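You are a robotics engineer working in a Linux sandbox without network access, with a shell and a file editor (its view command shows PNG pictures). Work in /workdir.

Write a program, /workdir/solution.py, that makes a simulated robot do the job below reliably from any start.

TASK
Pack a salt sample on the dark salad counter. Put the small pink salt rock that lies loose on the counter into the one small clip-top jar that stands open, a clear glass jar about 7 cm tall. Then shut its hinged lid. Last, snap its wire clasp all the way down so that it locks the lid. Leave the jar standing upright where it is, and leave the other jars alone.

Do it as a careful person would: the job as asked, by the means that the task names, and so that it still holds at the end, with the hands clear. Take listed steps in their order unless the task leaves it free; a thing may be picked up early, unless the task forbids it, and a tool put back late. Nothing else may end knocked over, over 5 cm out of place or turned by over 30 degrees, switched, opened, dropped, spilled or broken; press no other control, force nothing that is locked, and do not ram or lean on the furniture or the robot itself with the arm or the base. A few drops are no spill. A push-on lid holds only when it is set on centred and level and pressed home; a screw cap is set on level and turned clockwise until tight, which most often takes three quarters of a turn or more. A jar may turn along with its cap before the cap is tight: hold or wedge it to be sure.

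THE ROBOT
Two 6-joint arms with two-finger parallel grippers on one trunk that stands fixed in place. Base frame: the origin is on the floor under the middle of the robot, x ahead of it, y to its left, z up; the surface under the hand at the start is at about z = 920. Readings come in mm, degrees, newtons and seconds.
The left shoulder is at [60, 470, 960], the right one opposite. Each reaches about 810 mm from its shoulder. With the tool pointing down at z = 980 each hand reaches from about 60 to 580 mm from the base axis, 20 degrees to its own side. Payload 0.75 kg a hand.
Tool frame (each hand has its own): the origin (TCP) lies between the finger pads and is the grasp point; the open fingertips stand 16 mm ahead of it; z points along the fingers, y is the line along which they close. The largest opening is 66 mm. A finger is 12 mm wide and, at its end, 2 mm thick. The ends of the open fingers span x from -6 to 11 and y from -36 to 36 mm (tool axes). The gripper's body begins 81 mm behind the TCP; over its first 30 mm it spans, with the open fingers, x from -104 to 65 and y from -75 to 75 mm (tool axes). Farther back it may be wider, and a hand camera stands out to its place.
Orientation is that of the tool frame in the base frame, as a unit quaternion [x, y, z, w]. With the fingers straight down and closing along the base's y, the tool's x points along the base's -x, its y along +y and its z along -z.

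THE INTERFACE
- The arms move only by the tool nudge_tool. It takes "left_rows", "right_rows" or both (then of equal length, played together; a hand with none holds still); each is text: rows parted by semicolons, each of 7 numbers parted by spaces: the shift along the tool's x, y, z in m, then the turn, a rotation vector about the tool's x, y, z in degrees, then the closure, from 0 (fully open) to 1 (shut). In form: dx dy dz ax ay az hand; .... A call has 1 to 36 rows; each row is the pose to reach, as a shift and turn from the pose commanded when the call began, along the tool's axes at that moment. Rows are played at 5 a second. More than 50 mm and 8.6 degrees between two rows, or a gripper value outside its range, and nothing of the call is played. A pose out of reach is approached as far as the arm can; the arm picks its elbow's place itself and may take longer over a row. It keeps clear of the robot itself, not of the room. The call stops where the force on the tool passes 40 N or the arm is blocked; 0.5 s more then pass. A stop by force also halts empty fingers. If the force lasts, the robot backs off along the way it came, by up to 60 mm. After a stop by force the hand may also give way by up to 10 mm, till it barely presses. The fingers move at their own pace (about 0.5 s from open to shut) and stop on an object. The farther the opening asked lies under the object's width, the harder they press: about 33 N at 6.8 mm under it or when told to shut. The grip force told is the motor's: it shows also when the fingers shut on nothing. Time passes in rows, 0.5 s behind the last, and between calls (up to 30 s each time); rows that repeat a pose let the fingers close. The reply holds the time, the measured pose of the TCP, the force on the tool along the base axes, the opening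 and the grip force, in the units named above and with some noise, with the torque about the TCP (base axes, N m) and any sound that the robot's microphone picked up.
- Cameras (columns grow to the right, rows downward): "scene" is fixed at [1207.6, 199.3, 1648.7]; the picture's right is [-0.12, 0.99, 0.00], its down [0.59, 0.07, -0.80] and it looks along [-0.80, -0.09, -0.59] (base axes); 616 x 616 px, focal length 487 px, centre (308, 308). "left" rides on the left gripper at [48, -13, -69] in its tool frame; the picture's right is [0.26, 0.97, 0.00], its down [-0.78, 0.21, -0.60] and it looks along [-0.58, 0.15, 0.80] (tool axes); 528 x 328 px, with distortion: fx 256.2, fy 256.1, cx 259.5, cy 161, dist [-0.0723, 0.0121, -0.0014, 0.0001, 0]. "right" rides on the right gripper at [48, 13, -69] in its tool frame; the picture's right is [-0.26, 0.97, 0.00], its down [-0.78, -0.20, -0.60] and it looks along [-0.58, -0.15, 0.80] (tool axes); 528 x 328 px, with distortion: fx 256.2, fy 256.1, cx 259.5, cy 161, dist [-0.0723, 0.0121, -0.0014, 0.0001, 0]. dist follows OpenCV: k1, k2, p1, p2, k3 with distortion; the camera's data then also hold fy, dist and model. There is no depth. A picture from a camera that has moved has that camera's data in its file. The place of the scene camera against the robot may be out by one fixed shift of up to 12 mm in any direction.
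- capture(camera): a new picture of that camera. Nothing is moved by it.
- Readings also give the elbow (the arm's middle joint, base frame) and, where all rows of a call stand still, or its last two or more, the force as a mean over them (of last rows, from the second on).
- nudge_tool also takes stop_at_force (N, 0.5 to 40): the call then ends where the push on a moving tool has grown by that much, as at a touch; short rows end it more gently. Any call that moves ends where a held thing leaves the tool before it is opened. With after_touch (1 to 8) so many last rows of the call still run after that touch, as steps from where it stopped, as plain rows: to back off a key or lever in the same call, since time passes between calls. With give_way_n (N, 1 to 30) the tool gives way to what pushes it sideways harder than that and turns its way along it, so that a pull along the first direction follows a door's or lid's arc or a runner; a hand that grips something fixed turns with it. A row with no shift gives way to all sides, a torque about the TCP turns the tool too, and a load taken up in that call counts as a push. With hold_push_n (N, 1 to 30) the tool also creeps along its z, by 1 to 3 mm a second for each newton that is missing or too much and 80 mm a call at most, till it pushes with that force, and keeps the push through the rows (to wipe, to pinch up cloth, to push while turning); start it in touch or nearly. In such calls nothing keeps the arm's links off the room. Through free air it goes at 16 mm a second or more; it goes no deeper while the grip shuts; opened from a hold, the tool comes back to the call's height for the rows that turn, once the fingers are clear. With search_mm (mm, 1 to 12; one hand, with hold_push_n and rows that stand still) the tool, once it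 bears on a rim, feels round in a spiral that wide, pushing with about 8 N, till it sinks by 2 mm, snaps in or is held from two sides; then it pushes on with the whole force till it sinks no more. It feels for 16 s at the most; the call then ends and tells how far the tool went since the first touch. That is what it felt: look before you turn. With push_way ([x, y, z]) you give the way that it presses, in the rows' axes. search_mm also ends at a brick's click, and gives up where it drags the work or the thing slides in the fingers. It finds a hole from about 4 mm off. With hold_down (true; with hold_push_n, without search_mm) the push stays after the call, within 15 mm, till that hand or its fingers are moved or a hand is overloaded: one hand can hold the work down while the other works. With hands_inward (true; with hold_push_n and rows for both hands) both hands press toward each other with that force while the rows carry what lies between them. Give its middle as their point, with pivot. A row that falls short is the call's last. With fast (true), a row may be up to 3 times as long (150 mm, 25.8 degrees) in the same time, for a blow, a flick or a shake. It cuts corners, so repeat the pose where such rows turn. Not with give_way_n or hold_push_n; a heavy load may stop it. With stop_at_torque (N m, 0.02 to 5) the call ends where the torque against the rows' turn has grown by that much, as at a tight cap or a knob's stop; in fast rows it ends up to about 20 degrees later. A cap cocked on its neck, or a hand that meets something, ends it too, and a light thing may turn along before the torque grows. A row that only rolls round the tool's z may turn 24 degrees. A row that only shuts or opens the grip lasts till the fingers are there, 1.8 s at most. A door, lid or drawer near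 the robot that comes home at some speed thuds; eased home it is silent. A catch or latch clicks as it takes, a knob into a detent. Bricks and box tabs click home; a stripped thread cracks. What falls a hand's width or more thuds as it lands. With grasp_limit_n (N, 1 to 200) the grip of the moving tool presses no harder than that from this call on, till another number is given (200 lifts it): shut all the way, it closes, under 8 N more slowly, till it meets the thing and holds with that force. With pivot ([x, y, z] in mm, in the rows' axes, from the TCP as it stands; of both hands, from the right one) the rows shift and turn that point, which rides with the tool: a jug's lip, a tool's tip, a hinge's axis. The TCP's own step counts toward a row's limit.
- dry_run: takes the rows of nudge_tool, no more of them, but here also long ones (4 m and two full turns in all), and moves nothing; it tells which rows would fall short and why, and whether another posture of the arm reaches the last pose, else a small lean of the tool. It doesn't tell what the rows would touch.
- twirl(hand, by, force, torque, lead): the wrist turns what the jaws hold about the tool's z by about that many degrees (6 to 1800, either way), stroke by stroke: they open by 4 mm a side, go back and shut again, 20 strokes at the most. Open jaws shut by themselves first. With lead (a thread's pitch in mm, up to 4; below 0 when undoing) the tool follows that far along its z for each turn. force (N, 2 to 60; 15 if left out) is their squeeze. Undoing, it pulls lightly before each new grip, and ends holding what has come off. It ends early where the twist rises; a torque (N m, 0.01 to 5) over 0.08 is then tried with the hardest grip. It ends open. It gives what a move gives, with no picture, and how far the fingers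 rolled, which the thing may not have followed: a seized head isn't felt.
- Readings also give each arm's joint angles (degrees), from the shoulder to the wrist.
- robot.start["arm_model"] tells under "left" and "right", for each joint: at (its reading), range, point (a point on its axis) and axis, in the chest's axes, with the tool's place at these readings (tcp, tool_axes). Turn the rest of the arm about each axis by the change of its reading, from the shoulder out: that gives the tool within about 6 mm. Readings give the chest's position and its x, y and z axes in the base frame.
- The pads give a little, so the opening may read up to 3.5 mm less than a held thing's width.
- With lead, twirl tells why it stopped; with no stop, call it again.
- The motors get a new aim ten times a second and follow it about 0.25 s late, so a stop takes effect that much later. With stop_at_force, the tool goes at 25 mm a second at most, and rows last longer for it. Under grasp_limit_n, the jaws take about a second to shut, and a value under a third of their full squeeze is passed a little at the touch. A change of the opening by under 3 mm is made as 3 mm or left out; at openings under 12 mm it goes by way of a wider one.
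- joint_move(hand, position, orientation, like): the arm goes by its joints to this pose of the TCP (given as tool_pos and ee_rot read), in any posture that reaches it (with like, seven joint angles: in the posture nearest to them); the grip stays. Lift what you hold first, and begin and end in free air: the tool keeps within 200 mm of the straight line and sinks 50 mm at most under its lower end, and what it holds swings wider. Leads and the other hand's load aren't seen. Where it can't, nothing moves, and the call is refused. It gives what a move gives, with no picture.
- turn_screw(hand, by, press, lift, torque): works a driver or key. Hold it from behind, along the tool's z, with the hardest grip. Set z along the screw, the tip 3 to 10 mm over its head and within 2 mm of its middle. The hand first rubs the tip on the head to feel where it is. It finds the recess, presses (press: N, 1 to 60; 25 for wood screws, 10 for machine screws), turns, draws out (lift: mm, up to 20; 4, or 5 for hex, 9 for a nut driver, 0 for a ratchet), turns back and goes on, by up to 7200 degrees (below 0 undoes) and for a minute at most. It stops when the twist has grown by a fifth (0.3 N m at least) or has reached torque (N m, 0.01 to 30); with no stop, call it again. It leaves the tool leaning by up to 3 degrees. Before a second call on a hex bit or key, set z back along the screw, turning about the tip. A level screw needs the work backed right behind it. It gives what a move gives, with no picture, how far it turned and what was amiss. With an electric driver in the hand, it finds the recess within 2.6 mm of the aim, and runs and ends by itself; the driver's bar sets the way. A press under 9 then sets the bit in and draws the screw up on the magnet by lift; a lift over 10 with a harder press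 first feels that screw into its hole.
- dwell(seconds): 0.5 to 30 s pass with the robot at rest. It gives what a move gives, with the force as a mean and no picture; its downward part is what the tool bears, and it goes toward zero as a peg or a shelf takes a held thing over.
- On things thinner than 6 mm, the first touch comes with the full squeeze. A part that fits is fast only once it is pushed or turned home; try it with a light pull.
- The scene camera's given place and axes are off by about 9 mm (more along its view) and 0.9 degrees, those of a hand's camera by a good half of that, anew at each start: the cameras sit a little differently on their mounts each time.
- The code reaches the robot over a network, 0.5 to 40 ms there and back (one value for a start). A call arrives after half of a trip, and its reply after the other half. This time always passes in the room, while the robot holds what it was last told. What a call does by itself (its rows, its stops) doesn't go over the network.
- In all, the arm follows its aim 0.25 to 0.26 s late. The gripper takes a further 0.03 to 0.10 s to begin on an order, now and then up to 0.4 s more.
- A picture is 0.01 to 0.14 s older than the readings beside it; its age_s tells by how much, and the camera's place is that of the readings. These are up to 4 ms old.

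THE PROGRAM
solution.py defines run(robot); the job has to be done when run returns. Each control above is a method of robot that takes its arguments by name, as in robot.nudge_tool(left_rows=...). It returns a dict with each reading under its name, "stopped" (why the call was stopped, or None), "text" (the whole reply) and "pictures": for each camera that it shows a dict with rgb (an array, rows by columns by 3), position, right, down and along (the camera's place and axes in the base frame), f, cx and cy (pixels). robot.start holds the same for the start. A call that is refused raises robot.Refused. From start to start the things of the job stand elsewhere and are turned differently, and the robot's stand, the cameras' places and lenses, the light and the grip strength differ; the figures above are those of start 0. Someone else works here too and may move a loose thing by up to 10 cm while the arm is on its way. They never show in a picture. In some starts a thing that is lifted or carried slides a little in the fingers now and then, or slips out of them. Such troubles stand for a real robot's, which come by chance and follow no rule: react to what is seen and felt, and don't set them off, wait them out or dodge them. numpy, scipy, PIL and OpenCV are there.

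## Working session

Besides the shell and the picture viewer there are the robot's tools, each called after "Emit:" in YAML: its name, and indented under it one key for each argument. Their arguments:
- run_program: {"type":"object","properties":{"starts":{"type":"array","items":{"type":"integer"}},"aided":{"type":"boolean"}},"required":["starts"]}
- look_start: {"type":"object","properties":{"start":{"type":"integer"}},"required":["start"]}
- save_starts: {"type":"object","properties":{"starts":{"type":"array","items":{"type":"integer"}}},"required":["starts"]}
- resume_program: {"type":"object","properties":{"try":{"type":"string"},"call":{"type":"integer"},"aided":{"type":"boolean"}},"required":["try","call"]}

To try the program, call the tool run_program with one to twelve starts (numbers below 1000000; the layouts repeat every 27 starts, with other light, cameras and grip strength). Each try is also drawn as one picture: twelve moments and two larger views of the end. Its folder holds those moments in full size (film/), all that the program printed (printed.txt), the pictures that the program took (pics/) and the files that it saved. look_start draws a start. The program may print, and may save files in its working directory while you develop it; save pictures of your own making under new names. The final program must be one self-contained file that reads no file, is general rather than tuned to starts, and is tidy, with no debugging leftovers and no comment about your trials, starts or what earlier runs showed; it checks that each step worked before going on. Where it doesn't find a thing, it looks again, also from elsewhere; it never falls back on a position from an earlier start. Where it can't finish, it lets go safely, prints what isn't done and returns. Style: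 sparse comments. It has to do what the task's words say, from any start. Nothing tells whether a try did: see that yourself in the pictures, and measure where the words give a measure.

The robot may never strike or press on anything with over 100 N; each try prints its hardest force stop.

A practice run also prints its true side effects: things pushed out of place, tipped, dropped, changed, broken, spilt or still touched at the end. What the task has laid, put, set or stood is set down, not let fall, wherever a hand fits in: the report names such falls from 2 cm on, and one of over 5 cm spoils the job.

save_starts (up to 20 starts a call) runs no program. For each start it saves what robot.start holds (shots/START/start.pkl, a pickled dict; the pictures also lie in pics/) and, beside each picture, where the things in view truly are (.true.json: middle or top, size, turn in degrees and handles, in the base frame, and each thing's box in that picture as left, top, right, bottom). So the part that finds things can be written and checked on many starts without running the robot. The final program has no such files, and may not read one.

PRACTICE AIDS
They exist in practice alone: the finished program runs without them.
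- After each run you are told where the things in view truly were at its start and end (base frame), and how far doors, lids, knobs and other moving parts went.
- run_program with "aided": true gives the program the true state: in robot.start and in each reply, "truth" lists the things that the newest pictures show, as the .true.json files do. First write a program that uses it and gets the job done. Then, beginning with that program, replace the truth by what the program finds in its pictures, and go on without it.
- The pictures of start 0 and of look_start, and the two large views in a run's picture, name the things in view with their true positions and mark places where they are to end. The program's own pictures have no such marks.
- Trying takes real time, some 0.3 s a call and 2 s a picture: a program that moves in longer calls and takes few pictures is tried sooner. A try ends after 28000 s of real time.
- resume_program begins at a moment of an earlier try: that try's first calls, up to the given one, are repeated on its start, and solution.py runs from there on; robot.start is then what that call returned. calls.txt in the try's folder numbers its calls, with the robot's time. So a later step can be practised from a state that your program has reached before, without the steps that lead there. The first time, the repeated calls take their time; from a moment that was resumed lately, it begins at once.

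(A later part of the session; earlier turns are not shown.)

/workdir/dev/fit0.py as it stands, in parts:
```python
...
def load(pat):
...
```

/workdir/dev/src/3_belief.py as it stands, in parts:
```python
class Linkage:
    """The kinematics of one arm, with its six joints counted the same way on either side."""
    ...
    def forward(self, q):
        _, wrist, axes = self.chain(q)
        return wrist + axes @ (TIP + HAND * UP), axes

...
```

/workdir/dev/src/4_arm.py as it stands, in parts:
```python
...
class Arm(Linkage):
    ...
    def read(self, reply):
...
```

```bash
cd /workdir && cat dev/src/5_cell.py
```

```text
class Cell:
    """Both arms and what is known of the counter: moving about safely and looking."""

    def __init__(self, robot):
        self.robot = robot
        self.arms = [Arm(robot, 'left'), Arm(robot, 'right')]
        self.belief = Belief(self.arms)
        for arm in self.arms:
            arm.belief = self.belief
        self.arm = None
        self.lid, self.clasp = LID_OPEN, CLASP_OPEN
        self.fit = None
        self.free_spots = {}

    def from_jar(self, pose, turn=0.):
        axes = rz(self.belief.yaw + turn)
        return self.belief.foot + axes @ pose[0], axes @ pose[1]

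    def room(self, points):
        """The least distance of these points from the counter and the jar."""
        local = (points - self.belief.foot) @ rz(self.belief.yaw)
        return min(local[:, 2].min(), wall_distance(local).min(), lid_distance(local, self.lid).min(),
                   clasp_distance(local, self.clasp).min())

    def exposure(self, pose):
        """How far the hand reaches, low down, beyond the free counter around the jar and the rock."""
        points = at(pose, np.vstack([HAND_BODY[::5], np.zeros(3)])) - self.belief.foot * UP
        spots = [spot[:2] for spot in self.free_spots.values()]
        away = norm(points[:, None, :2] - np.linspace(spots[0], spots[-1], 6)).min(1) if spots else np.inf
        return max(np.minimum(away - 200, 250 - points[:, 2]).max(), 0)

    def body_fits(self, arm, q, margin=6.):
        pose = arm.forward(q)
        elbow, wrist, _ = arm.chain(q)
        links = np.vstack([np.linspace(elbow, wrist, 16)[:-2], np.linspace(arm.shoulder, elbow, 12)])
        body = at(pose, HAND_BODY)
        return (self.room(body) > margin and norm(body[:len(CAMERA_BRACKET), None] - links).min() > 36
                and norm(body - arm.shoulder).min() > 120)

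    def hand_room(self, arm, pose):
        return self.room(at(pose, np.vstack([finger_points(arm.width), finger_points(arm.opening), HELD_ROCK])))

    def effort(self, arm, poses):
        """The cost of going through these poses with this arm; infinite where it cannot."""
        path = []
        for pose in poses:
            path.append(arm.inverse(*pose))
            if strain(path[-1]) == np.inf:
                return np.inf
        if len(path) > 1 and abs(np.diff(path, axis=0)).max() > 70:
            return np.inf
        return max(map(strain, path)) + abs(path[0] - arm.joints).max() / 150

    def choose(self, options):
        """The cheapest of the options (cost, arm, poses, finish) that fits, as (cost, arm, plan).

        finish() does the slow part of planning; it gives a further cost and the plan, or None.
        """
        ranked = [(cost + self.effort(arm, poses), arm, poses, finish) for cost, arm, poses, finish in options]
        best = np.inf, None, None
        for cost, arm, poses, finish in sorted(ranked, key=lambda option: option[0]):
            if cost >= best[0]:
                break
            cost += max(map(self.exposure, poses)) / 25
            if cost < best[0] and all(self.body_fits(arm, q) for q in arm.solve(poses)):
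                extra, plan = finish() or (np.inf, None)
                if cost + extra < best[0]:
                    best = cost + extra, arm, plan
        return best

    def travel(self, arm, pose):
        """Go to a pose through free air, over the top where the direct way is too tight."""
        start, goal = arm.goal + arm.offsets, arm.solve([pose])[0]
        ends = [arm.forward(start), pose]
        margin = min(20, *[self.hand_room(arm, end) - 2 for end in ends])
        allowed = max(map(self.exposure, ends)) + 10
        best = np.inf, None
        for first, second in sorted(product((0, 6, 13, 22, 35), repeat=2), key=sum):
            corners = [start, start - [0, first, 0, 0, 0, 0], goal - [0, second, 0, 0, 0, 0], goal]
            path = np.vstack([np.linspace(a, b, int((abs(b - a) * [2, 2, 2, 1, 1, 1]).max() / 3) + 2)
                              for a, b in zip(corners, corners[1:])])
            poses = [arm.forward(q) for q in path]
            risk = (max(margin - min(self.hand_room(arm, p) for p in poses), 0) * 10
                    + max(max(map(self.exposure, poses)) - allowed, 0))
            if risk < best[0]:
                risk += 20 * sum(not self.body_fits(arm, q, 4.) for q in path)
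            if risk < best[0]:
                best = risk, path
            if risk == 0:
                break
        arm.follow(self.paced(arm, best[1]), rest=2)

    @staticmethod
    def paced(arm, path):
        """A path resampled into rows, with a gentle start and stop."""
        poses = [arm.forward(q) for q in path]
        steps = [max(norm(b[0] - a[0]) / (25 if arm.holding else 36), norm(to_rotvec(a[1].T @ b[1])) / 7.5)
                 for a, b in zip(poses, poses[1:])]
        along = np.r_[0, np.cumsum(np.maximum(steps, abs(np.diff(path, axis=0)).max(1) / 10) + 1e-6)]
        speeds = np.convolve(np.ones(int(along[-1]) + 1), np.ones(3))
        times = np.cumsum(speeds) / speeds.sum() * along[-1]
        return np.stack([np.interp(times, along, joint) for joint in path.T], 1)

    def park(self, arm):
        if not arm.parked:
            self.travel(arm, (arm.shoulder + [215, -40 * arm.hand, 250], pointing(-10 * arm.hand, 12)))
            arm.parked = True

    def use(self, arm):
        for other in self.arms:
            if other is not arm:
                self.park(other)
        if arm.parked:
            arm.take_over()
        self.arm, arm.parked = arm, False

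    def back_off(self):
        """Get the working hand out into free air after a setback."""
        arm = self.arm
        if arm is None or arm.parked:
            return
        try:
            if arm.holding and not self.still_holding(arm):
                arm.holding = False
            if not arm.holding:
                arm.grip(arm.width + 10)
            if self.hand_room(arm, arm.pose) < 15:
                out = [arm.inverse(*pose) for pose in between(arm.pose, raised(backed(arm.pose, 35), 15), 10)]
                arm.follow([q for q in out if q is not None] or [arm.joints - [0, 5, 0, 0, 0, 0]])
            if not arm.holding:
                arm.grip(WIDE)
        except Setback as setback:
            print(f'while backing off: {setback}')
        arm.take_over()

    @staticmethod
    def still_holding(arm):
        arm.grip(0, 2)
        return 17 < arm.width < 38

    def look(self, arm, points, earlier=(), wish=lambda sight: 0):
        """Take a view of the points, from elsewhere than the earlier camera poses."""
        self.use(arm)
        if not arm.holding and arm.opening < WIDE:
            arm.grip(WIDE, 2)
        target = (points.min(0) + points.max(0)) / 2
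        outward = heading(target - arm.shoulder)
        probe = View(arm.pictures[0])
        probe.clear = arm.unhidden()
        spots = [(0, -.38), (.45, -.35), (-.45, -.35)] if arm.holding else [(0, -.2)]
        turns = [pointing(outward + side, lean, side + roll) for roll in range(-180, 180, 30)
                 for lean, side in [(0, 0), *product((15, 30, 45, 58), (-90, -45, 0, 45, 90))]]

        def finish(pose):
            if self.hand_room(arm, pose) > 25:
                probe.place, probe.axes = at(pose, arm.mount[0] - TIP), pose[1] @ arm.mount[1]
                return 6 * (1 - probe.sees(points).mean()), pose

        options = []
        for axes, spot in product(turns, spots):
            sight = axes @ arm.mount[1] @ [*spot, 1] / norm([*spot, 1])
            slope = np.degrees(np.arcsin(-sight[2]))
            likeness = sum(max(1 - norm(to_rotvec(old.T @ axes @ arm.mount[1])) / 70, 0)
                           + .5 * max(1 - norm(old[:, 2] - axes @ arm.mount[1][:, 2]) / .6, 0) for old in earlier)
            for distance in (190, 230, 280, 350, 440) if slope > 25 else ():
                pose = target - sight * distance - axes @ (arm.mount[0] - TIP), axes
                cost = (distance - 190) / 60 + ((slope - 58) / 20) ** 2 + 4 * likeness + wish(sight)
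                options.append((cost, arm, [pose], partial(finish, pose)))
        _, _, pose = self.choose(options)
        if pose is None:
            return None
        self.travel(arm, pose)
        return arm.view()

    def scene_view(self):
        return View(self.robot.capture(camera='scene')['pictures']['scene'])

    def survey(self):
        """Views of the whole counter: from the scene camera, then from both hands held high."""
        yield self.scene_view()
        for arm in self.arms:
            self.park(arm)
        yield self.scene_view()
        for arm, inward in product(self.arms, (-20, 20, 55)):
            self.use(arm)
            azimuth = -inward * arm.hand
            self.travel(arm, (arm.shoulder + rz(azimuth) @ [330, 0, 255], pointing(azimuth, 5)))
            yield arm.view()

    def sight_jar(self, arm, view):
        """Update the jar's place, lid and clasp from a hand's view; False where it does not show there."""
        belief = self.belief
        doubt = belief.spread_of(belief.JAR[:2]).max() if len(arm.sightings) < 2 else 0
        ray = belief.foot + JAR_MIDDLE - view.place
        for reach, swing in ((min(30 + 2 * doubt, 80), 32), (135, 180)):
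            span = np.arange(-reach, reach + 1, 3)
            feet = belief.foot + grid(span, span, [0] if arm.sightings else [-16, -8, 0, 8, 16]) @ [[1, 0, 0], [0, 1, 0], ray / ray[2]]
            fit = fit_jar(view, feet, belief.yaw + np.arange(-swing, swing, 4), self.lid, self.clasp, len(arm.sightings) > 1)
            if fit is None:
                continue
            if not belief.see_jar(arm, fit, 5):
                before = belief.mean.copy(), belief.cov.copy()
                belief.expect_jar(fit.pose, fit.pose[5], 30)
                if not belief.see_jar(arm, fit, 5):
                    belief.mean, belief.cov = before
                    continue
            self.fit, self.lid, self.clasp = fit, fit.lid, fit.clasp
            self.free_spots['jar'] = belief.foot
            arm.sightings.append(view.axes)
            return True
        return False

    def look_at_jar(self, arm, wish=lambda sight: 0):
        """Look until this arm has seen the jar from enough sides to work on it precisely."""
        failed = []
        while len(failed) < 3:
            points = at(self.from_jar((np.zeros(3), np.eye(3))), jar_outline(self.lid, self.clasp)[0][::3, 0])
            view = self.look(arm, points, failed + arm.sightings * (len(arm.sightings) < 3), wish)
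            if view is None:
                return False
            if not self.sight_jar(arm, view):
                failed.append(view.axes)
            elif len(arm.sightings) >= 3:
                return True
        return False

    def nearest_arm(self, place):
        return min(self.arms, key=lambda arm: norm(place[:2] - arm.shoulder[:2]))

    def find_jar(self):
        feet = grid(np.arange(200, 850, 3), np.arange(-800, 800, 3), [self.belief.foot[2]])
        for view in self.survey():
            guesses = jar_candidates(view, feet, np.arange(0, 360, 8), self.lid, self.clasp, 8)
            fits = [JarFit(view, guess, self.lid, self.clasp, [20, 20, 5, 1, 1, 20, 1], (3, 2)) for guess in guesses]
            best = max(fits, key=lambda fit: fit.score, default=None)
            if best and best.score > .4:
                self.belief.expect_jar(best.pose, best.pose[5], 25)
                self.free_spots['jar'] = self.belief.foot
                if self.look_at_jar(self.nearest_arm(best.pose)):
                    return
        raise Failure('the jar was not found')

    def check_jar(self, arm, wish=lambda sight: 0):
        self.belief.loosen_jar(6)
        if not self.look_at_jar(arm, wish):
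            self.find_jar()
            raise Setback('the jar was not where it had stood')

    def ready(self, arm, wish=lambda sight: 0):
        """Whether this arm can go to work at once; if not, it looks at the jar first."""
        if arm is self.arm and len(arm.sightings) >= 3:
            return True
        self.check_jar(arm, wish)
        return False

    def sight_rock(self, arm, view):
        belief = self.belief
        for merit, place in find_rocks(view, belief.foot[2]):
            if merit > ROCK_MERIT and norm(place - belief.rock) < 170:
                if not belief.see_rock(arm, view, place, 3.5):
                    belief.expect_rock(place, 30)
                    belief.see_rock(arm, view, place, np.inf)
                self.free_spots['rock'] = belief.rock
                return True
        return False

    def look_at_rock(self, arm):
        failed = []
        while len(failed) < 2:
            view = self.look(arm, self.belief.rock + 2 * HELD_ROCK, failed)
            if view is None:
                return False
            if self.sight_rock(arm, view):
                return True
            failed.append(view.axes)
        return False

    def find_rock(self):
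        tried = []
        for view in self.survey():
            rocks = [(merit - max(norm(place - self.belief.foot) - 350, 0) / 500, place)
                     for merit, place in find_rocks(view, self.belief.foot[2])]
            for merit, place in sorted(rocks, key=lambda rock: -rock[0])[:2]:
                if merit > .6 and sum(norm(place - old) < 40 for old in tried) < 2:
                    tried.append(place)
                    self.belief.expect_rock(place, 30)
                    self.free_spots['rock'] = place
                    if self.look_at_rock(self.nearest_arm(place)):
                        return
                    del self.free_spots['rock']
        raise Failure('the salt rock was not found')
```

```bash
cd /workdir && cat dev/src/6_job.py
```

```text
GRASP_DEPTH = 3.5
HIGHEST_RELEASE = 63.
CLASP_RAISED = 15.
CLASP_SQUEEZABLE = 34.


def leanings(arm, place, leans, sides, roll_step=30):
    """Tool axes that lean away from the arm's shoulder or to the side of that, with their leans."""
    outward = heading(place - arm.shoulder)
    for lean, side, roll in product(leans, sides, range(-180, 180, roll_step)):
        if lean or not side:
            yield lean, pointing(outward + side, lean, side + roll)


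class Job(Cell):
    """The three steps of the task."""

    def __init__(self, robot):
        super().__init__(robot)
        self.to_do = ['the salt rock is not in the jar', 'the lid is not shut', 'the clasp is not locked']

    def persist(self, step, tries):
        """Repeat a step until it reports that it is done."""
        for _ in range(tries):
            try:
                if step():
                    return
            except (Setback, self.robot.Refused) as setback:
                print(f'trying again: {setback}')
                self.back_off()
        raise Failure('it did not work in repeated tries')

    def plan_grasp(self, arm, place):
        def finish(pose):
            fingers = np.vstack([at(backed(pose, back), finger_points(56)) for back in (0, 25, 50)])
            clear = self.room(fingers + 10 * UP)
            if fingers[:, 2].min() - self.belief.foot[2] > 3 and clear > 3:
                return max(10 - clear, 0) / 2, pose

        options = []
        for lean, axes in leanings(arm, place, (0, 8, 16, 24, 30, 36, 42, 48, 52, 56), (0, -30, 30), 15):
            if abs(axes[2, 1]) < .15:
                pose = place + axes[:, 2] * GRASP_DEPTH, axes
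                options.append((lean / 15 + 8 * abs(axes[2, 1]), arm, [backed(pose, 50), pose], partial(finish, pose)))
        return self.choose(options)

    def plan_release(self, arm, width):
        """The pose at which the fingers hold the rock deepest in the jar's mouth and can still open."""
        fingers = finger_points(width + 5)

        def finish(axes):
            near = np.vstack([fingers[fingers[:, 2] > -40], HELD_ROCK]) @ axes.T
            entries = grid(np.arange(-6, 7, 2), np.arange(-6, 7, 2), [JAR_HEIGHT])
            tips = entries[:, None] + np.arange(-21, 24, 1.5)[:, None] * axes[:, 2]
            free = np.logical_and.accumulate(wall_distance(tips[:, :, None] + near).min(2) > .7, 1).sum(1)
            entry = np.argmax(free - norm(entries[:, :2]) / 20)
            pose = tips[entry, max(free[entry] - 1, 0)], axes
            hand = np.vstack([at(backed(pose, back), fingers) for back in (0, 25, 50)])
            if pose[0][2] < HIGHEST_RELEASE and lid_distance(hand, self.lid).min() > 6:
                return max(pose[0][2] - 56, 0) / 3, pose

        options = []
        for lean, axes in leanings(arm, self.belief.foot, (0, 8, 16, 22, 28, 34, 40, 45), (0, -35, 35)):
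            mouth = self.belief.foot + UP * JAR_HEIGHT, axes
            options.append((lean / 10 + 5 * abs(axes[2, 1]), arm, [backed(mouth, 40), backed(mouth, -15)],
                            partial(finish, rz(-self.belief.yaw) @ axes)))
        return self.choose(options)

    def choose_rock_arm(self):
        """The arm to pick the rock with, preferably one that also reaches into the jar."""
        costs = [self.plan_grasp(arm, self.belief.rock)[0] + min(self.plan_release(arm, 27)[0], 9) for arm in self.arms]
        if min(costs) == np.inf:
            raise Failure('neither hand can take the salt rock where it lies')
        return self.arms[int(np.argmin(costs))]

    def pick(self):
        self.find_rock()
        if norm(self.belief.rock[:2] - self.belief.foot[:2]) < MOUTH_RADIUS:
            return
        arm = self.choose_rock_arm()
        if arm is not self.arm or len(arm.sightings) < 3:
            self.look_at_jar(arm)
            if not self.look_at_rock(arm):
                raise Setback('the rock is no longer there')
        axes = None
        for _ in range(4):
            expected = self.belief.rock
            if axes is None:
                plan = self.plan_grasp(arm, expected)[2]
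                if plan is None:
                    raise Setback('this hand cannot take the rock there')
                axes = plan[1]
            self.travel(arm, backed((expected, axes), 50 - GRASP_DEPTH))
            if not self.sight_rock(arm, arm.view()):
                raise Setback('the rock is not under the hand')
            moved = norm(self.belief.rock - expected)
            if moved < 8:
                break
            if moved > 15:
                axes = None
        pose = backed((self.belief.rock, axes), -GRASP_DEPTH)
        arm.glide(backed(pose, 25), opening=56)
        arm.settle(pose, 1.5)
        arm.follow(arm.solve([pose] * 5), opening=22)
        if not self.still_holding(arm):
            raise Setback('the fingers missed the rock')
        arm.holding = True
        arm.glide(backed(pose, 50))

    def let_go(self, arm, pose, back):
        arm.grip(arm.width + 6.5, 4)
        arm.holding = False
        arm.glide(backed(pose, 8), 4., arm.opening + 7)
        arm.glide(backed(pose, back))

    def hand_on(self, arm):
        """Set the rock down on the bare counter between its place and the jar, for the other hand."""
        other = self.arms[arm is self.arms[0]]
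        view, rock, jar = self.scene_view(), self.belief.rock, self.belief.foot
        spots = []
        for share, nearer in product(np.linspace(0, .8, 9), range(0, 161, 20)):
            start = rock + (jar - rock) * share * [1, 1, 0]
            spot = start - [nearer, 0, 0]
            if norm(spot[:2] - jar[:2]) > 130 and is_bare(view, np.linspace(start, spot, 9), jar[2]) or not nearer:
                spots.append((max(norm(spot - a.shoulder) for a in self.arms), spot))
        for _, spot in sorted(spots, key=lambda entry: entry[0]):
            pose = self.plan_grasp(arm, spot)[2]
            if pose is not None and self.plan_grasp(other, spot)[2] is not None:
                self.free_spots['rock'] = spot
                self.travel(arm, backed(pose, 50))
                arm.glide(raised(pose, -1), 6.)
                self.let_go(arm, pose, 50)
                return
        raise Failure('no place on the counter is within the reach of both hands')

    def put_in(self, arm):
        for _ in range(4):
            plan = self.plan_release(arm, arm.width)[2]
            if plan is None:
                return False
            expected = self.belief.foot
            self.travel(arm, backed(self.from_jar(plan), 55))
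            if not self.still_holding(arm):
                raise Setback('the rock slipped from the fingers')
            self.belief.loosen_jar(1.5)
            if not self.sight_jar(arm, arm.view()):
                self.check_jar(arm)
                self.travel(arm, backed(self.from_jar(plan), 55))
            if norm(self.belief.foot - expected) < 6:
                pose = self.from_jar(plan)
                arm.settle(backed(pose, 25), 2.)
                arm.glide(pose, 5.)
                self.let_go(arm, pose, 55)
                return True
        raise Setback('the jar keeps turning up elsewhere')

    def pack_rock(self):
        if not any(arm.holding for arm in self.arms):
            self.pick()
        arm = next((arm for arm in self.arms if arm.holding), self.arm)
        self.use(arm)
        if arm.holding and not self.put_in(arm):
            self.hand_on(arm)
            return False
        self.check_jar(arm, lambda sight: 25 * (1 + sight[2]))
        return self.fit.holds_rock()

    def plan_lid(self):
        """Shut fingers carry the lid over by its top edge, drawing back across it as it turns."""
        angles = np.r_[np.arange(self.lid, 14, -6), 12]
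        fingers = finger_points(0)

        def edge(angle, axes, deeper=0.):
            depth = np.interp(angle, [40, 65, 125], [0, 9, 18]) + deeper
            return on_lid(angle, np.interp(angle, [40, 60], [58, 67]), 8) + axes[:, 2] * depth, axes

        def beside(angle, axes, gap, deeper=0.):
            way = ry(-min(angle, heading([-axes[0, 2], -axes[2, 2]])))[:, 2]
            tips = edge(angle, axes, deeper)[0] + np.arange(36, -10, -.7)[:, None] * way
            free = lid_distance(tips[:, None] + fingers @ axes.T, angle).min(1) > gap
            return tips[max(np.logical_and.accumulate(free).sum() - 1, 0)], axes

        def finish(axes):
            behind = beside(self.lid, axes, 5.5, 10)
            poses = [backed(behind, 36), behind] + [beside(angle, axes, .7) for angle in angles]
            if all(wall_distance(at(pose, fingers)).min() > 4 for pose in poses):
                return 0, [self.from_jar(pose) for pose in poses]

        options = []
        for arm in self.arms:
            for lean, axes in leanings(arm, self.belief.foot, (0, 10, 20, 28, 35, 42, 49, 56), range(-150, 181, 30)):
                axes = rz(-self.belief.yaw) @ axes
                blunt = np.degrees(np.arcsin(-axes[0, 2])) + 27 * abs(axes[0, 1]) + 15 * abs(axes[0, 0]) - 4 * axes[0, 0]
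                cost = max(blunt - 10, 0) ** 2 / 300 + (lean / 30) ** 2 + 3 * axes[1, 2] ** 2 + 2 * (arm is not self.arm)
                poses = [(edge(self.lid, axes, 10)[0] + [-18, 0, 6], axes), edge(80, axes), edge(45, axes), edge(12, axes)]
                options.append((cost, arm, [self.from_jar(raised(p, 6)) for p in poses], partial(finish, axes)))
        return self.choose(options)

    def from_the_side(self, sight):
        """The cost of a line of sight for judging the clasp's angle."""
        local = sight @ rz(self.belief.yaw)
        return 8 * max(.6 - abs(local[1]), 0) + 8 * max(local[0] + .05, 0)

    def shut_lid(self):
        _, arm, poses = self.plan_lid()
        if arm is None:
            raise Failure('neither hand reaches behind the lid')
        if not self.ready(arm):
            return self.lid == 0
        arm.grip(0, 1)
        self.travel(arm, poses[0])
        arm.settle(poses[1], 2.5)
        arm.glide(poses[2], 5.)
        arm.follow(arm.solve(poses[3:]))
        self.lid = 0
        arm.follow([arm.goal + arm.offsets - [0, lift, 0, 0, 0, 0] for lift in (1, 2, 3.5)])
        self.check_jar(arm, self.from_the_side)
        return self.lid == 0

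    def plan_stroke(self, clasp, turn, arms):
        """Pinch the clasp by its sides and swing it up about its pivot as far as the arm can follow."""
        def finish(poses, end):
            hands = [at(pose, finger_points(width)) for pose in poses for width in (CLASP_WIDTH, 44)]
            hand = np.vstack(hands)
            gap = min(wall_distance(hand).min(), lid_distance(hand, 0).min())
            if gap > 2:
                return max(5 - gap, 0) / 2, (poses, end)

        options = []
        for arm, lean, skew, roll in product(arms, range(-5, 56, 5), (0, -8, 8, -15, 15), (0, 180)):
            first = ry(clasp) @ rz(skew) @ ry(-clasp) @ pointing(180, lean, roll)
            along = np.interp(lean, [10, 40], [24, 20])
            poses = []
            for swing in np.linspace(0, clasp - CLASP_RAISED, int((clasp - CLASP_RAISED) / 6) + 2):
                axes = ry(-swing) @ first
                poses.append((on_clasp(clasp - swing, along, 3) + axes[:, 2] * (8 + abs(skew) / 6), axes))
                if lean - swing < -22 or strain(arm.inverse(*self.from_jar(poses[-1], turn))) == np.inf:
                    break
                if swing > 11:
                    whole = [backed(poses[0], 16), *poses, backed(poses[-1], 16)]
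                    more = np.ceil(max(clasp - swing - CLASP_SQUEEZABLE + 6, 0) / swing)
                    cost = 1.5 * more + (clasp - swing) / 20 + (skew / 9) ** 2 + 2 * (arm is not self.arm)
                    checked = [self.from_jar(pose, turn) for pose in whole[:1] + whole[1:-2:3] + whole[-2:]]
                    options.append((cost, arm, checked, partial(finish, whole, clasp - swing)))
        return self.choose(options)

    def plan_squeeze(self, clasp, turn, contact=70.):
        """One fingertip stands on the lid while the other closes on the clasp at about the contact height."""
        fingers = finger_points(WIDE - 2)

        def finish(axes, across, stand):
            for x in np.arange(stand, 17, 1.5):
                point = np.array([x, 0, LID_TOP + 4.7 * abs(axes[2, 0])])
                pose = point + across * (WIDE - 2) / 2, axes
                hand = np.vstack([at(backed(pose, back), fingers) for back in (0, 6, 12)])
                height = LID_TOP + (44 - x) * across[2] / across[0]
                if clasp_distance(hand, clasp).min() > 5 and height < 75:
                    return ((height - contact) / 3) ** 2 + max(x - 4, 0) / 5, (point, across, axes)

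        options = []
        for arm, tilt, side, roll in product(self.arms, range(10, 37, 3), range(-56, 57, 8), (-90, 90)):
            axes, across = pointing(180, tilt) @ rx(side) @ rz(roll), ry(tilt)[:, 0]
            stand = np.clip(44 - (LID_TOP - contact) / np.tan(np.radians(tilt)), -8, 12)
            poses = [(np.array([stand, 0, LID_TOP]) + across * half, axes) for half in (34, 14)]
            poses = [self.from_jar(pose, turn) for pose in [backed(poses[0], 16), *poses]]
            options.append(((side / 30) ** 2 + 2 * (arm is not self.arm), arm, poses, partial(finish, axes, across, stand)))
        return self.choose(options)

    def choose_turn(self):
        """How far to let the jar turn on the spot, for a clasp that cannot be worked as it stands."""
        best = np.inf, None
        used = wrap(self.belief.yaw - self.first_yaw)
        for turn in (0, -8, 8, -16, 16, -24, 24):
            cost = abs(turn) / 4 + 2 * bool(turn)
            if cost + 5 < best[0] and (not turn or abs(used + turn) < 27):
                cost += self.plan_stroke(self.clasp, turn, self.arms)[0]
                if cost < best[0] and self.plan_stroke(45, turn, self.arms)[1]:
                    best = min(best, (cost + self.plan_squeeze(28, turn)[0], turn), key=lambda entry: entry[0])
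        if best[1] is None:
            raise Failure('neither hand can work the clasp where the jar stands')
        return best[1]

    def raise_clasp(self):
        turn = self.choose_turn()
        _, arm, (poses, end) = self.plan_stroke(self.clasp, turn, self.arms)
        if not self.ready(arm, self.from_the_side):
            return
        beside = rz(-turn) @ on_clasp(self.clasp, CLASP_LENGTH, 3)
        offset = np.array([0, beside[1] - np.clip(beside[1], -16, 16), 0])
        entry = self.from_jar((poses[0][0] + offset, poses[0][1]), turn)
        poses = [self.from_jar(pose, turn) for pose in poses]
        arm.grip(WIDE if turn else 44, 1)
        self.approach(arm, entry)
        arm.glide(backed(entry, -16), 8.)
        arm.settle(poses[1])
        arm.follow(arm.solve([poses[1]] * (10 if turn else 5)), opening=CLASP_WIDTH - 5.5, rest=2)
        if abs(arm.width - CLASP_WIDTH + .5) > 3:
            raise Setback('the fingers missed the clasp')
        arm.follow(arm.solve([raised(pose, -1) for pose in poses[2:-1]]))
        self.clasp = end
        self.belief.mean[self.belief.JAR[3]] += turn
        arm.grip(44)
        arm.glide(poses[-1])
        self.withdraw(arm)

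    def approach(self, arm, pose):
        """Come down on a pose close to the jar from a little above it."""
        q = arm.solve([pose])[0]
        self.travel(arm, arm.forward(q - [0, 4, 0, 0, 0, 0]))
        arm.follow([q - [0, lift, 0, 0, 0, 0] for lift in (3, 2, 1, .3, 0)])

    @staticmethod
    def withdraw(arm):
        arm.follow([arm.goal + arm.offsets - [0, lift, 0, 0, 0, 0] for lift in (1, 2.5, 4)])

    def squeeze(self, press, contact):
        """Snap the raised clasp home; True where it clicks."""
        _, arm, plan = self.plan_squeeze(self.clasp, 0, contact)
        if arm is None:
            raise Failure('neither hand can squeeze the clasp where the jar stands')
        if not self.ready(arm, self.from_the_side):
            return False
        point, axes = self.from_jar((plan[0], plan[2]))
        across = rz(self.belief.yaw) @ plan[1]
        home = (44 - plan[0][0]) / plan[1][0]

        def pose(opening):
            return point + across * opening / 2, axes

        def pressing(openings, forces):
            return [arm.yielding(pose(w), point, -UP * f) for w, f in np.broadcast(openings, forces)]

        wide = WIDE - 2
        arm.grip(wide, 1)
        self.approach(arm, backed(pose(wide), 16))
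        arm.settle(backed(pose(wide), 4))
        arm.glide(pose(wide), 2.)
        arm.follow(pressing(wide, [3, 6]), rest=0)
        arm.follow(pressing(np.linspace(wide, home + 4, 9)[1:], 6), opening=home + 4, rest=0)
        arm.follow(pressing(home + 4, np.linspace(6, press, 5)))
        self.squeezes += 1
        clicked = False
        for _ in range(4):
            arm.follow(pressing([home], press), opening=arm.width - 8, rest=3)
            clicked = 'click' in arm.reply['text']
            if clicked or arm.width < home - 6:
                break
        self.clasp = 0 if clicked else 6
        opening = arm.width
        arm.grip(opening + 3, 2)
        arm.follow(pressing(opening, np.linspace(press, 0, 4)), rest=0)
        arm.glide(backed(pose(opening), 16), 4., opening + 14)
        self.withdraw(arm)
        return clicked

    def lock_clasp(self):
        if self.lid:
            self.shut_lid()
            return False
        clicked = False
        try:
            if self.clasp > CLASP_SQUEEZABLE:
                self.raise_clasp()
            else:
                clicked = self.squeeze(*SQUEEZES[min(self.squeezes, len(SQUEEZES) - 1)])
        except Setback as setback:
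            print(f'trying again: {setback}')
            clicked = 'click' in self.arm.reply['text']
            self.back_off()
        self.check_jar(self.arm, self.from_the_side)
        return clicked

    def work(self):
        for arm in self.arms:
            arm.take_over()
        self.persist(lambda: self.find_jar() or True, 3)
        self.persist(self.pack_rock, 10)
        self.to_do.pop(0)
        self.free_spots.pop('rock', None)
        self.first_yaw, self.squeezes = self.belief.yaw, 0
        self.persist(self.shut_lid, 6)
        self.to_do.pop(0)
        self.persist(self.lock_clasp, 16)
        self.to_do.pop(0)
        self.park(self.arm)


SQUEEZES = [(18, 70), (24, 72), (28, 68)]


def run(robot):
    job = Job(robot)
    try:
        job.work()
    except Failure as failure:
        print(f'Not finished, {failure}: ' + ', '.join(job.to_do) + '.')
        job.back_off()
```

```bash
cd /workdir && ls runs/025_start17 && cut -c1-230 runs/025_start17/trace.txt | sed -n 1,200p | awk 'NR>28' | cut -c1-200 | head -70
```

```text
calls.txt
film
film.png
log.pkl
pics
printed.txt
solution.py
trace.txt
 51.3 l let_go/grip 4 err [ 1.  1. -1.] tip [-1. -0. 53.] lean 0 F [-1.  0.  6.] w 26.5 g 0.0 | jar 424 197 952 y-135 t0 lid 125 cl 100.0 rock 423 199 971 
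 52.6 l let_go/glide 4 err [ 0.  1. -2.] tip [-1. -1. 60.] lean 0 F [-7.  5. -9.] w 26.5 g 0.0 | jar 424 198 960 y-135 t0 lid 125 cl 100.0 rock 423 200 979 
 54.3 l let_go/glide 6 err [ 0.  1. -4.] tip [ -1.  -1. 105.] lean 1 F [ -9.   5. -10.] w 26.5 g 0.0 | jar 423 197 1005 y-135 t1 lid 125 cl 100.0 rock 423 199 1024 
 60.9 l look/grip 2 err [-0.  1. -4.] tip [ -1.  -1. 105.] lean 1 F [-10.   7.  -7.] w 26.7 g 0.0 | jar 423 197 1005 y-135 t1 lid 125 cl 100.0 rock 422 199 1024 
 62.9 l look/travel 7 err [ 1.  1. -1.] tip [-10.  22. 150.] lean 15 F [-21.  11. -14.] w 26.7 g 0.1 | jar 443 184 1052 y-134 t15 lid 125 cl 100.0 rock 446 190 1070 
 62.9 SEE jar True 0.37 [-0.   0.   2.3 -0.5  0.5 -0. ] 1.1 [346.2 159.6 918.5] yaw -137.5 lid 125 cl 98.4 | jar 443 184 1052 y-134 t15 lid 125 cl 100.0 rock 446 190 1070
 62.9 PLAN shut_lid/plan_lid 0.6 left 0.3s
 66.1 l shut_lid/grip 1 err [1. 1. 0.] tip [-100.   48.  151.] lean 15 F [-18.  10.  -4.] w 25.3 g 32.7 | jar 475 250 957 y-114 t74 lid 101 cl 99.6 rock 446 190 1071 
 68.0 l shut_lid/travel 7 err [ 1.  1. -2.] tip [-109.   -0.  125.] lean 10 F [14. -8.  3.] w 25.3 g 33.1 | jar 481 248 955 y-111 t78 lid 102 cl 99.7 rock 421 231 1045 
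 69.7 l settle/glide 6 err [ 1.  1. -1.] tip [-104.   -1.   91.] lean 10 F [16. -8.  3.] w 25.3 g 33.2 | jar 481 248 955 y-111 t78 lid 102 cl 99.7 rock 416 227 1011 
 71.2 l shut_lid/glide 5 err [ 1.  2. -2.] tip [-93.  -1. 103.] lean 10 F [ 1. -0. -2.] w 25.3 g 32.6 | jar 481 248 955 y-111 t78 lid 102 cl 99.7 rock 408 220 1022 
 75.7 l shut_lid 20 err [-1.  0. -3.] tip [19. -1. 92.] lean 10 F [ 11. -10.   2.] w 25.3 g 33.0 | jar 481 248 955 y-111 t78 lid 102 cl 99.7 rock 325 144 1011 
 77.0 l shut_lid 4 err [-2. -1. -7.] tip [ 21.  -5. 114.] lean 10 F [ 3. -3.  0.] w 25.3 g 33.1 | jar 481 248 955 y-111 t78 lid 102 cl 99.7 rock 321 145 1033 
 78.6 l look/grip 2 err [-2. -1. -6.] tip [ 21.  -5. 114.] lean 10 F [-4.  3. -4.] w 65.3 g 0.1 | jar 481 248 955 y-111 t78 lid 102 cl 99.7 rock 109 154 151 heard: thud, thud 
 82.8 l look/travel 18 err [-1.  0. -3.] tip [ 46. -54. 104.] lean 30 F [  5. -12.   4.] w 65.3 g 0.1 | jar 481 248 955 y-111 t78 lid 102 cl 99.7 rock 125 167 60 heard: thud 
 82.8 SEE jar False | jar 481 248 955 y-111 t78 lid 102 cl 99.7 rock 125 167 60
 87.9 l look/travel 17 err [ 0.  0. -2.] tip [ 18. -48. 115.] lean 15 F [-7. 11. -8.] w 65.3 g 0.1 | jar 481 248 955 y-111 t78 lid 102 cl 99.7 rock 125 167 60 
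 87.9 SEE jar False | jar 481 248 955 y-111 t78 lid 102 cl 99.7 rock 125 167 60
 95.5 l look/travel 29 err [-0.  1. -1.] tip [ 27.  30. 122.] lean 0 F [-12.  14.  -8.] w 65.3 g 0.0 | jar 481 248 955 y-111 t78 lid 102 cl 99.7 rock 125 167 60 
 95.5 SEE jar False | jar 481 248 955 y-111 t78 lid 102 cl 99.7 rock 125 167 60
102.6 l park/travel 20 err [-1.  0. -1.] tip [-130. -248.  290.] lean 12 F [ 8. -3. 11.] w 65.3 g 0.2 | jar 481 248 955 y-111 t78 lid 102 cl 99.7 rock? 125 167 60 
107.2 l survey/travel 10 err [-1.  2.  2.] tip [-304. -298.  298.] lean 5 F [-13.  -6. -17.] w 65.3 g 0.1 | jar 481 248 955 y-111 t78 lid 102 cl 99.7 rock? 125 167 60 
111.1 l survey/travel 11 err [-1. -0.  2.] tip [-150. -130.  299.] lean 5 F [-7.  4. -9.] w 65.3 g 0.1 | jar 481 248 955 y-111 t78 lid 102 cl 99.7 rock? 125 167 60 
115.0 l survey/travel 10 err [-1.  1.  2.] tip [ 44. -96. 299.] lean 6 F [-3.  6. -6.] w 65.3 g 0.1 | jar 481 248 955 y-111 t78 lid 102 cl 99.7 rock? 125 167 60 
119.0 l park/travel 11 err [-1. -0.  0.] tip [-444.  620.  292.] lean 12 F [ 8. -4. 13.] w 65.3 g 0.1 | jar 481 248 955 y-111 t78 lid 102 cl 99.7 rock? 125 167 60 
123.3 r look/travel 15 err [-5.  4.  7.] tip [-26. -14. 129.] lean 31 F [-22.  -6.  -2.] w 65.3 g 0.0 | jar 481 248 955 y-111 t78 lid 102 cl 99.7 rock? 125 167 60 
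123.3 SEE jar False | jar 481 248 955 y-111 t78 lid 102 cl 99.7 rock? 125 167 60
129.2 r look/travel 15 err [0. 2. 4.] tip [-18.  50. 118.] lean 30 F [2. 1. 6.] w 66.0 g 0.1 | jar 481 248 955 y-111 t78 lid 102 cl 99.7 rock? 125 167 60 
129.2 SEE jar False | jar 481 248 955 y-111 t78 lid 102 cl 99.7 rock? 125 167 60
138.0 r look/travel 26 err [-1. -1. -2.] tip [-15. -48. 115.] lean 15 F [-9. -2. -2.] w 66.0 g 0.1 | jar 481 248 955 y-111 t78 lid 102 cl 99.7 rock? 125 167 60 
138.0 SEE jar False | jar 481 248 955 y-111 t78 lid 102 cl 99.7 rock? 125 167 60
145.1 r survey/travel 18 err [-2.  1.  4.] tip [-142. -349.  301.] lean 5 F [-4.  2.  0.] w 66.0 g 0.1 | jar 481 248 955 y-111 t78 lid 102 cl 99.7 rock? 125 167 60 
148.9 r survey/travel 11 err [ 1. -1.  1.] tip [-185. -130.  297.] lean 5 F [ -8.  -4. -10.] w 66.0 g 0.0 | jar 481 248 955 y-111 t78 lid 102 cl 99.7 rock? 125 167 60 
152.5 r survey/travel 10 err [-1.  1.  1.] tip [-338.    0.  297.] lean 5 F [-4. -8. -8.] w 66.0 g 0.0 | jar 481 248 955 y-111 t78 lid 102 cl 99.7 rock? 125 167 60 
154.8 r back_off/grip 3 err [-1.  1.  1.] tip [-338.    0.  297.] lean 5 F [-5. -8. -9.] w 66.0 g 0.2 | jar 481 248 955 y-111 t78 lid 102 cl 99.7 rock? 125 167 60 
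155.9 r back_off/grip 3 err [-1.  1.  1.] tip [-338.    0.  297.] lean 5 F [-4. -7. -9.] w 66.0 g 0.1 | jar 481 248 955 y-111 t78 lid 102 cl 99.7 rock? 125 167 60 
```

```bash
cd /workdir && for s in 17 21; do echo == $s; grep -n -i "force\|block" runs/025_start$s/trace.txt | cut -c1-110; grep -n "SEE jar True" runs/025_start$s/trace.txt | cut -c1-130; cat runs/025_start$s/printed.txt | cut -c1-200 | head -20; done
```

```text
== 17
3:  9.0 SEE jar True 0.66 [  4.2 -18.7  -3.7   0.1   0.8   3.5] 0.9 [428.3 205.5 918.3] yaw -131.9 lid 125 cl 100.0 | jar 424 197 
5: 14.9 SEE jar True 0.72 [-3.1 -0.2 -0.8  0.8  1.3 -0.9] 1.2 [428.2 201.9 918.1] yaw -134.2 lid 125 cl 100.0 | jar 424 197 952 y-
7: 20.1 SEE jar True 0.66 [-2.1 -1.4  0.3  0.7  0.5 -0.4] 1.5 [429.3 199.5 918. ] yaw -135.0 lid 125 cl 98.3 | jar 424 197 952 y-1
25: 40.6 SEE jar True 0.41 [-0.2  0.9  0.  -0.3 -0.1  0.1] 0.6 [429.5 200.9 918. ] yaw -134.8 lid 125 cl 97.5 | jar 424 197 952 y-
34: 62.9 SEE jar True 0.37 [-0.   0.   2.3 -0.5  0.5 -0. ] 1.1 [346.2 159.6 918.5] yaw -137.5 lid 125 cl 98.4 | jar 443 184 1052 y
Not finished, the jar was not found: the lid is not shut, the clasp is not locked.
== 21
55:123.2 r look/travel 21 err [-0.  0.  0.] tip [-47. -92. 259.] lean 58 F [8. 3. 9.] w 66.0 g 0.0 | jar 292 4
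58:127.8 r look/travel 12 err [0. 0. 0.] tip [ -55. -157.  259.] lean 49 F [-19.  -5. -11.] w 63.6 g 0.1 | jar
61:132.7 r look/travel 11 err [-0. -0. -0.] tip [ -66. -222.  215.] lean 36 F [-17.  -4.  -9.] w 65.8 g 0.0 | 
3:  7.7 SEE jar True 0.68 [ 6.1 -7.7  2.5 -0.1  0.8  1.3] 0.7 [525.1  72.3 922.9] yaw 109.1 lid 125 cl 100.0 | jar 525 72 959 y109
5: 13.7 SEE jar True 0.68 [-0.4  1.   0.1 -0.3 -0.2 -0.2] 0.8 [524.6  73.3 922.7] yaw 109.2 lid 125 cl 99.4 | jar 525 72 959 y109 
7: 21.4 SEE jar True 0.65 [-0.5 -0.2 -0.5  0.1  0.4  0.4] 0.8 [525.2  72.6 922.7] yaw 109.5 lid 125 cl 100.0 | jar 525 72 959 y109
29: 48.2 SEE jar True 0.36 [ 0.  -0.  -2.6  0.1  0.2  0. ] 1.3 [526.5  71.5 922.8] yaw -58.6 lid 125 cl 100.0 | jar 525 72 959 y10
36: 62.0 SEE jar True 0.45 [ -0.2   0.3  -0.9  -0.2   0.  -13.8] 2.2 [526.3  72.1 922.5] yaw -72.0 lid 125 cl 94.7 | jar 525 72 95
trying again: a pose is out of reach
trying again: stopped in row 18 (right hand): the force on the tool passed its limit at 40 N (the readings are from after the stop); the commanded pose is now the measured one
trying again: stopped in row 6 (right hand): the force on the tool passed its limit at 40 N (the readings are from after the stop); the commanded pose is now the measured one
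trying again: stopped in row 7 (right hand): the force on the tool passed its limit at 46 N (the readings are from after the stop); the commanded pose is now the measured one
Not finished, the salt rock was not found: the salt rock is not in the jar, the lid is not shut, the clasp is not locked.
```

```bash
cd /workdir && sed -n 44,64p runs/025_start21/trace.txt | cut -c1-120; python - <<'E'
import pickle,numpy as np
np.set_printoptions(precision=0,suppress=True)
exec(open('dev/src/1_geometry.py').read());exec(open('dev/src/3_belief.py').read())
for s in (17,21):
    v,rows,T=pickle.load(open(f'runs/025_start{s}/log.pkl','rb'))
    for k,t in T.items(): print(k,np.array(t['centre']),t.get('size'))
    for r in rows[-22:]:
        if 'travel' in r[6]: print(r[0],r[6],Linkage(r[0]).forward(r[7])[0], r[4])
E
```

```text
 80.4 l look/travel 7 err [-0. -0. -8.] tip [ -9. -23. 152.] lean 29 F [ 22. -20.   9.] w 34.3 g 0.1 | jar 497 76 1051 y
 80.4 SEE jar False | jar 497 76 1051 y122 t10 lid 125 cl 100.0 rock 509 64 1037
 85.4 l look/travel 16 err [ 2.  1. -1.] tip [-54. -42. 185.] lean 30 F [16. -9.  2.] w 34.3 g 0.0 | jar 479 111 1085 y3
 85.4 SEE jar False | jar 479 111 1085 y35 t23 lid 125 cl 100.0 rock 469 103 1066
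 93.2 l look/travel 30 err [-1. -2. -2.] tip [-24. -18. 157.] lean 30 F [-18.  22. -16.] w 34.3 g 0.0 | jar 502 78 1058 
 93.2 SEE jar False | jar 502 78 1058 y-153 t19 lid 125 cl 100.0 rock 509 91 1040
101.5 l park/travel 25 err [ 1. -0. -1.] tip [-418. -128.  287.] lean 12 F [ 9. -1.  8.] w 34.3 g 0.2 | jar 292 435 1192
106.1 l survey/travel 10 err [-1.  1.  1.] tip [-535.    9.  294.] lean 5 F [-13.  -5. -19.] w 34.3 g 0.1 | jar 379 595 
110.0 l survey/travel 11 err [-1. -0.  1.] tip [-319.  -62.  293.] lean 5 F [ -8.   4. -11.] w 34.3 g 0.0 | jar 384 359 
113.6 l survey/travel 10 err [0. 1. 1.] tip [-207. -224.  293.] lean 5 F [0. 1. 2.] w 34.3 g 0.1 | jar 263 193 1198 y-42
117.5 l park/travel 11 err [ 2. -0. -0.] tip [-884. -238.  287.] lean 12 F [ 8. -3. 11.] w 34.3 g 0.1 | jar 293 434 1193
123.2 r look/travel 21 err [-0.  0.  0.] tip [-47. -92. 259.] lean 58 F [8. 3. 9.] w 66.0 g 0.0 | jar 292 434 1193 y4 t3
124.3 r back_off/grip 3 err [-0.  0.  0.] tip [-47. -92. 259.] lean 58 F [-0.  1.  4.] w 66.0 g 0.1 | jar 292 434 1193 y
125.4 r back_off/grip 3 err [-0.  0.  0.] tip [-47. -92. 259.] lean 58 F [-0.  0.  5.] w 66.0 g 0.0 | jar 292 434 1193 y
127.8 r look/travel 12 err [0. 0. 0.] tip [ -55. -157.  259.] lean 49 F [-19.  -5. -11.] w 63.6 g 0.1 | jar 292 434 1193
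128.9 r back_off/grip 3 err [2. 0. 1.] tip [ -55. -155.  260.] lean 49 F [-21.  -6. -14.] w 65.8 g 0.1 | jar 293 434 119
130.0 r back_off/grip 3 err [2. 0. 1.] tip [ -55. -155.  260.] lean 49 F [-21.  -6. -14.] w 65.8 g 0.0 | jar 293 434 119
132.7 r look/travel 11 err [-0. -0. -0.] tip [ -66. -222.  215.] lean 36 F [-17.  -4.  -9.] w 65.8 g 0.0 | jar 293 434 1
133.8 r back_off/grip 3 err [1. 0. 2.] tip [ -66. -220.  217.] lean 36 F [-18.  -4. -10.] w 65.8 g 0.2 | jar 293 434 119
134.9 r back_off/grip 3 err [1. 0. 2.] tip [ -66. -220.  217.] lean 36 F [-17.  -5.  -9.] w 65.8 g 0.1 | jar 293 434 119
137.9 r look/travel 8 err [-0.  1. -0.] tip [ -65. -269.   86.] lean 15 F [-2. -1.  2.] w 65.8 g 0.0 | jar 293 434 1193 
small pink salt rock [125. 167.  60.] [27.0, 27.0, 29.0]
clip-top jar [481. 248. 955.] [72.0, 68.0, 72.0]
clip-top jar lid [510. 324. 923.] None
clip-top jar clasp [ 478.  239. 1012.] None
clump of cucumber slices [ 620. -255. 1017.] [66.0, 50.0, 38.0]
big cork lid [ 671. -272. 1125.] [148.0, 148.0, 42.0]
big pickle jar [ 670. -272. 1016.] [172.0, 172.0, 200.0]
wooden block [673. 800. 941.] [220.0, 220.0, 50.0]
iced tea dispenser [ 701.  800. 1111.] [180.0, 228.0, 290.0]
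left shut_lid/travel [ 427.  234. 1044.] [14. -8.  3.]
left look/travel [ 276.  168. 1022.] [  5. -12.   4.]
left look/travel [ 301.  183. 1033.] [-7. 11. -8.]
left look/travel [ 346.  120. 1040.] [-12.  14.  -8.]
left park/travel [ 274.  430. 1209.] [ 8. -3. 11.]
left survey/travel [ 369.  584. 1217.] [-13.  -6. -17.]
left survey/travel [ 369.  357. 1217.] [-7.  4. -9.]
left survey/travel [ 249.  201. 1217.] [-3.  6. -6.]
left park/travel [ 274.  430. 1210.] [ 8. -4. 13.]
right look/travel [ 551. -278. 1048.] [-22.  -6.  -2.]
right look/travel [ 572. -217. 1036.] [2. 1. 6.]
right look/travel [ 555. -313. 1034.] [-9. -2. -2.]
right survey/travel [ 368. -582. 1219.] [-4.  2.  0.]
right survey/travel [ 371. -358. 1216.] [ -8.  -4. -10.]
right survey/travel [ 249. -199. 1216.] [-4. -8. -8.]
small pink salt rock [ 286.  427. 1169.] [27.0, 27.0, 29.0]
clip-top jar [ 291.  434. 1192.] [72.0, 68.0, 72.0]
clip-top jar lid [ 206.  428. 1216.] None
clip-top jar clasp [ 339.  436. 1223.] None
clump of cucumber slices [ 589. -166.  948.] [66.0, 50.0, 38.0]
big cork lid [ 639. -173. 1132.] [148.0, 148.0, 42.0]
kombucha bottle [487.  22. 663.] [58.0, 58.0, 200.0]
big pickle jar [ 638. -172. 1023.] [172.0, 172.0, 200.0]
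iced tea dispenser [ 680.  740. 1118.] [180.0, 228.0, 290.0]
wooden block [652. 737. 948.] [220.0, 220.0, 50.0]
right look/travel [ 580. -330. 1138.] [-17.  -4.  -9.]
right look/travel [ 536. -347. 1008.] [-2. -1.  2.]
right look/travel [ 515. -374. 1015.] [-19.  -8.  -3.]
right park/travel [ 277. -431. 1210.] [ 8.  3. 10.]
right look/travel [ 506. -389. 1009.] [-4. -2.  3.]
right look/travel [ 519. -359. 1009.] [ 7.  2. -2.]
right park/travel [ 275. -430. 1212.] [ 2.  2. -4.]
left survey/travel [ 370.  584. 1216.] [-13.  -6. -20.]
left survey/travel [ 371.  355. 1216.] [-1.  1. -3.]
left survey/travel [ 251.  199. 1214.] [-2.  4. -9.]
left park/travel [ 275.  429. 1209.] [ 7. -2.  9.]
right look/travel [ 766. -489. 1033.] [-7.  1.  2.]
right look/travel [ 782. -530. 1000.] [30. -1.  2.]
right look/travel [ 600. -282. 1009.] [21.  2.  3.]
right look/travel [ 587. -300. 1006.] [-13.  -3.  -3.]
right survey/travel [ 372. -582. 1217.] [ 6. -2.  0.]
right survey/travel [ 367. -358. 1220.] [14.  4. 15.]
right survey/travel [ 249. -201. 1218.] [7. 6. 6.]
```

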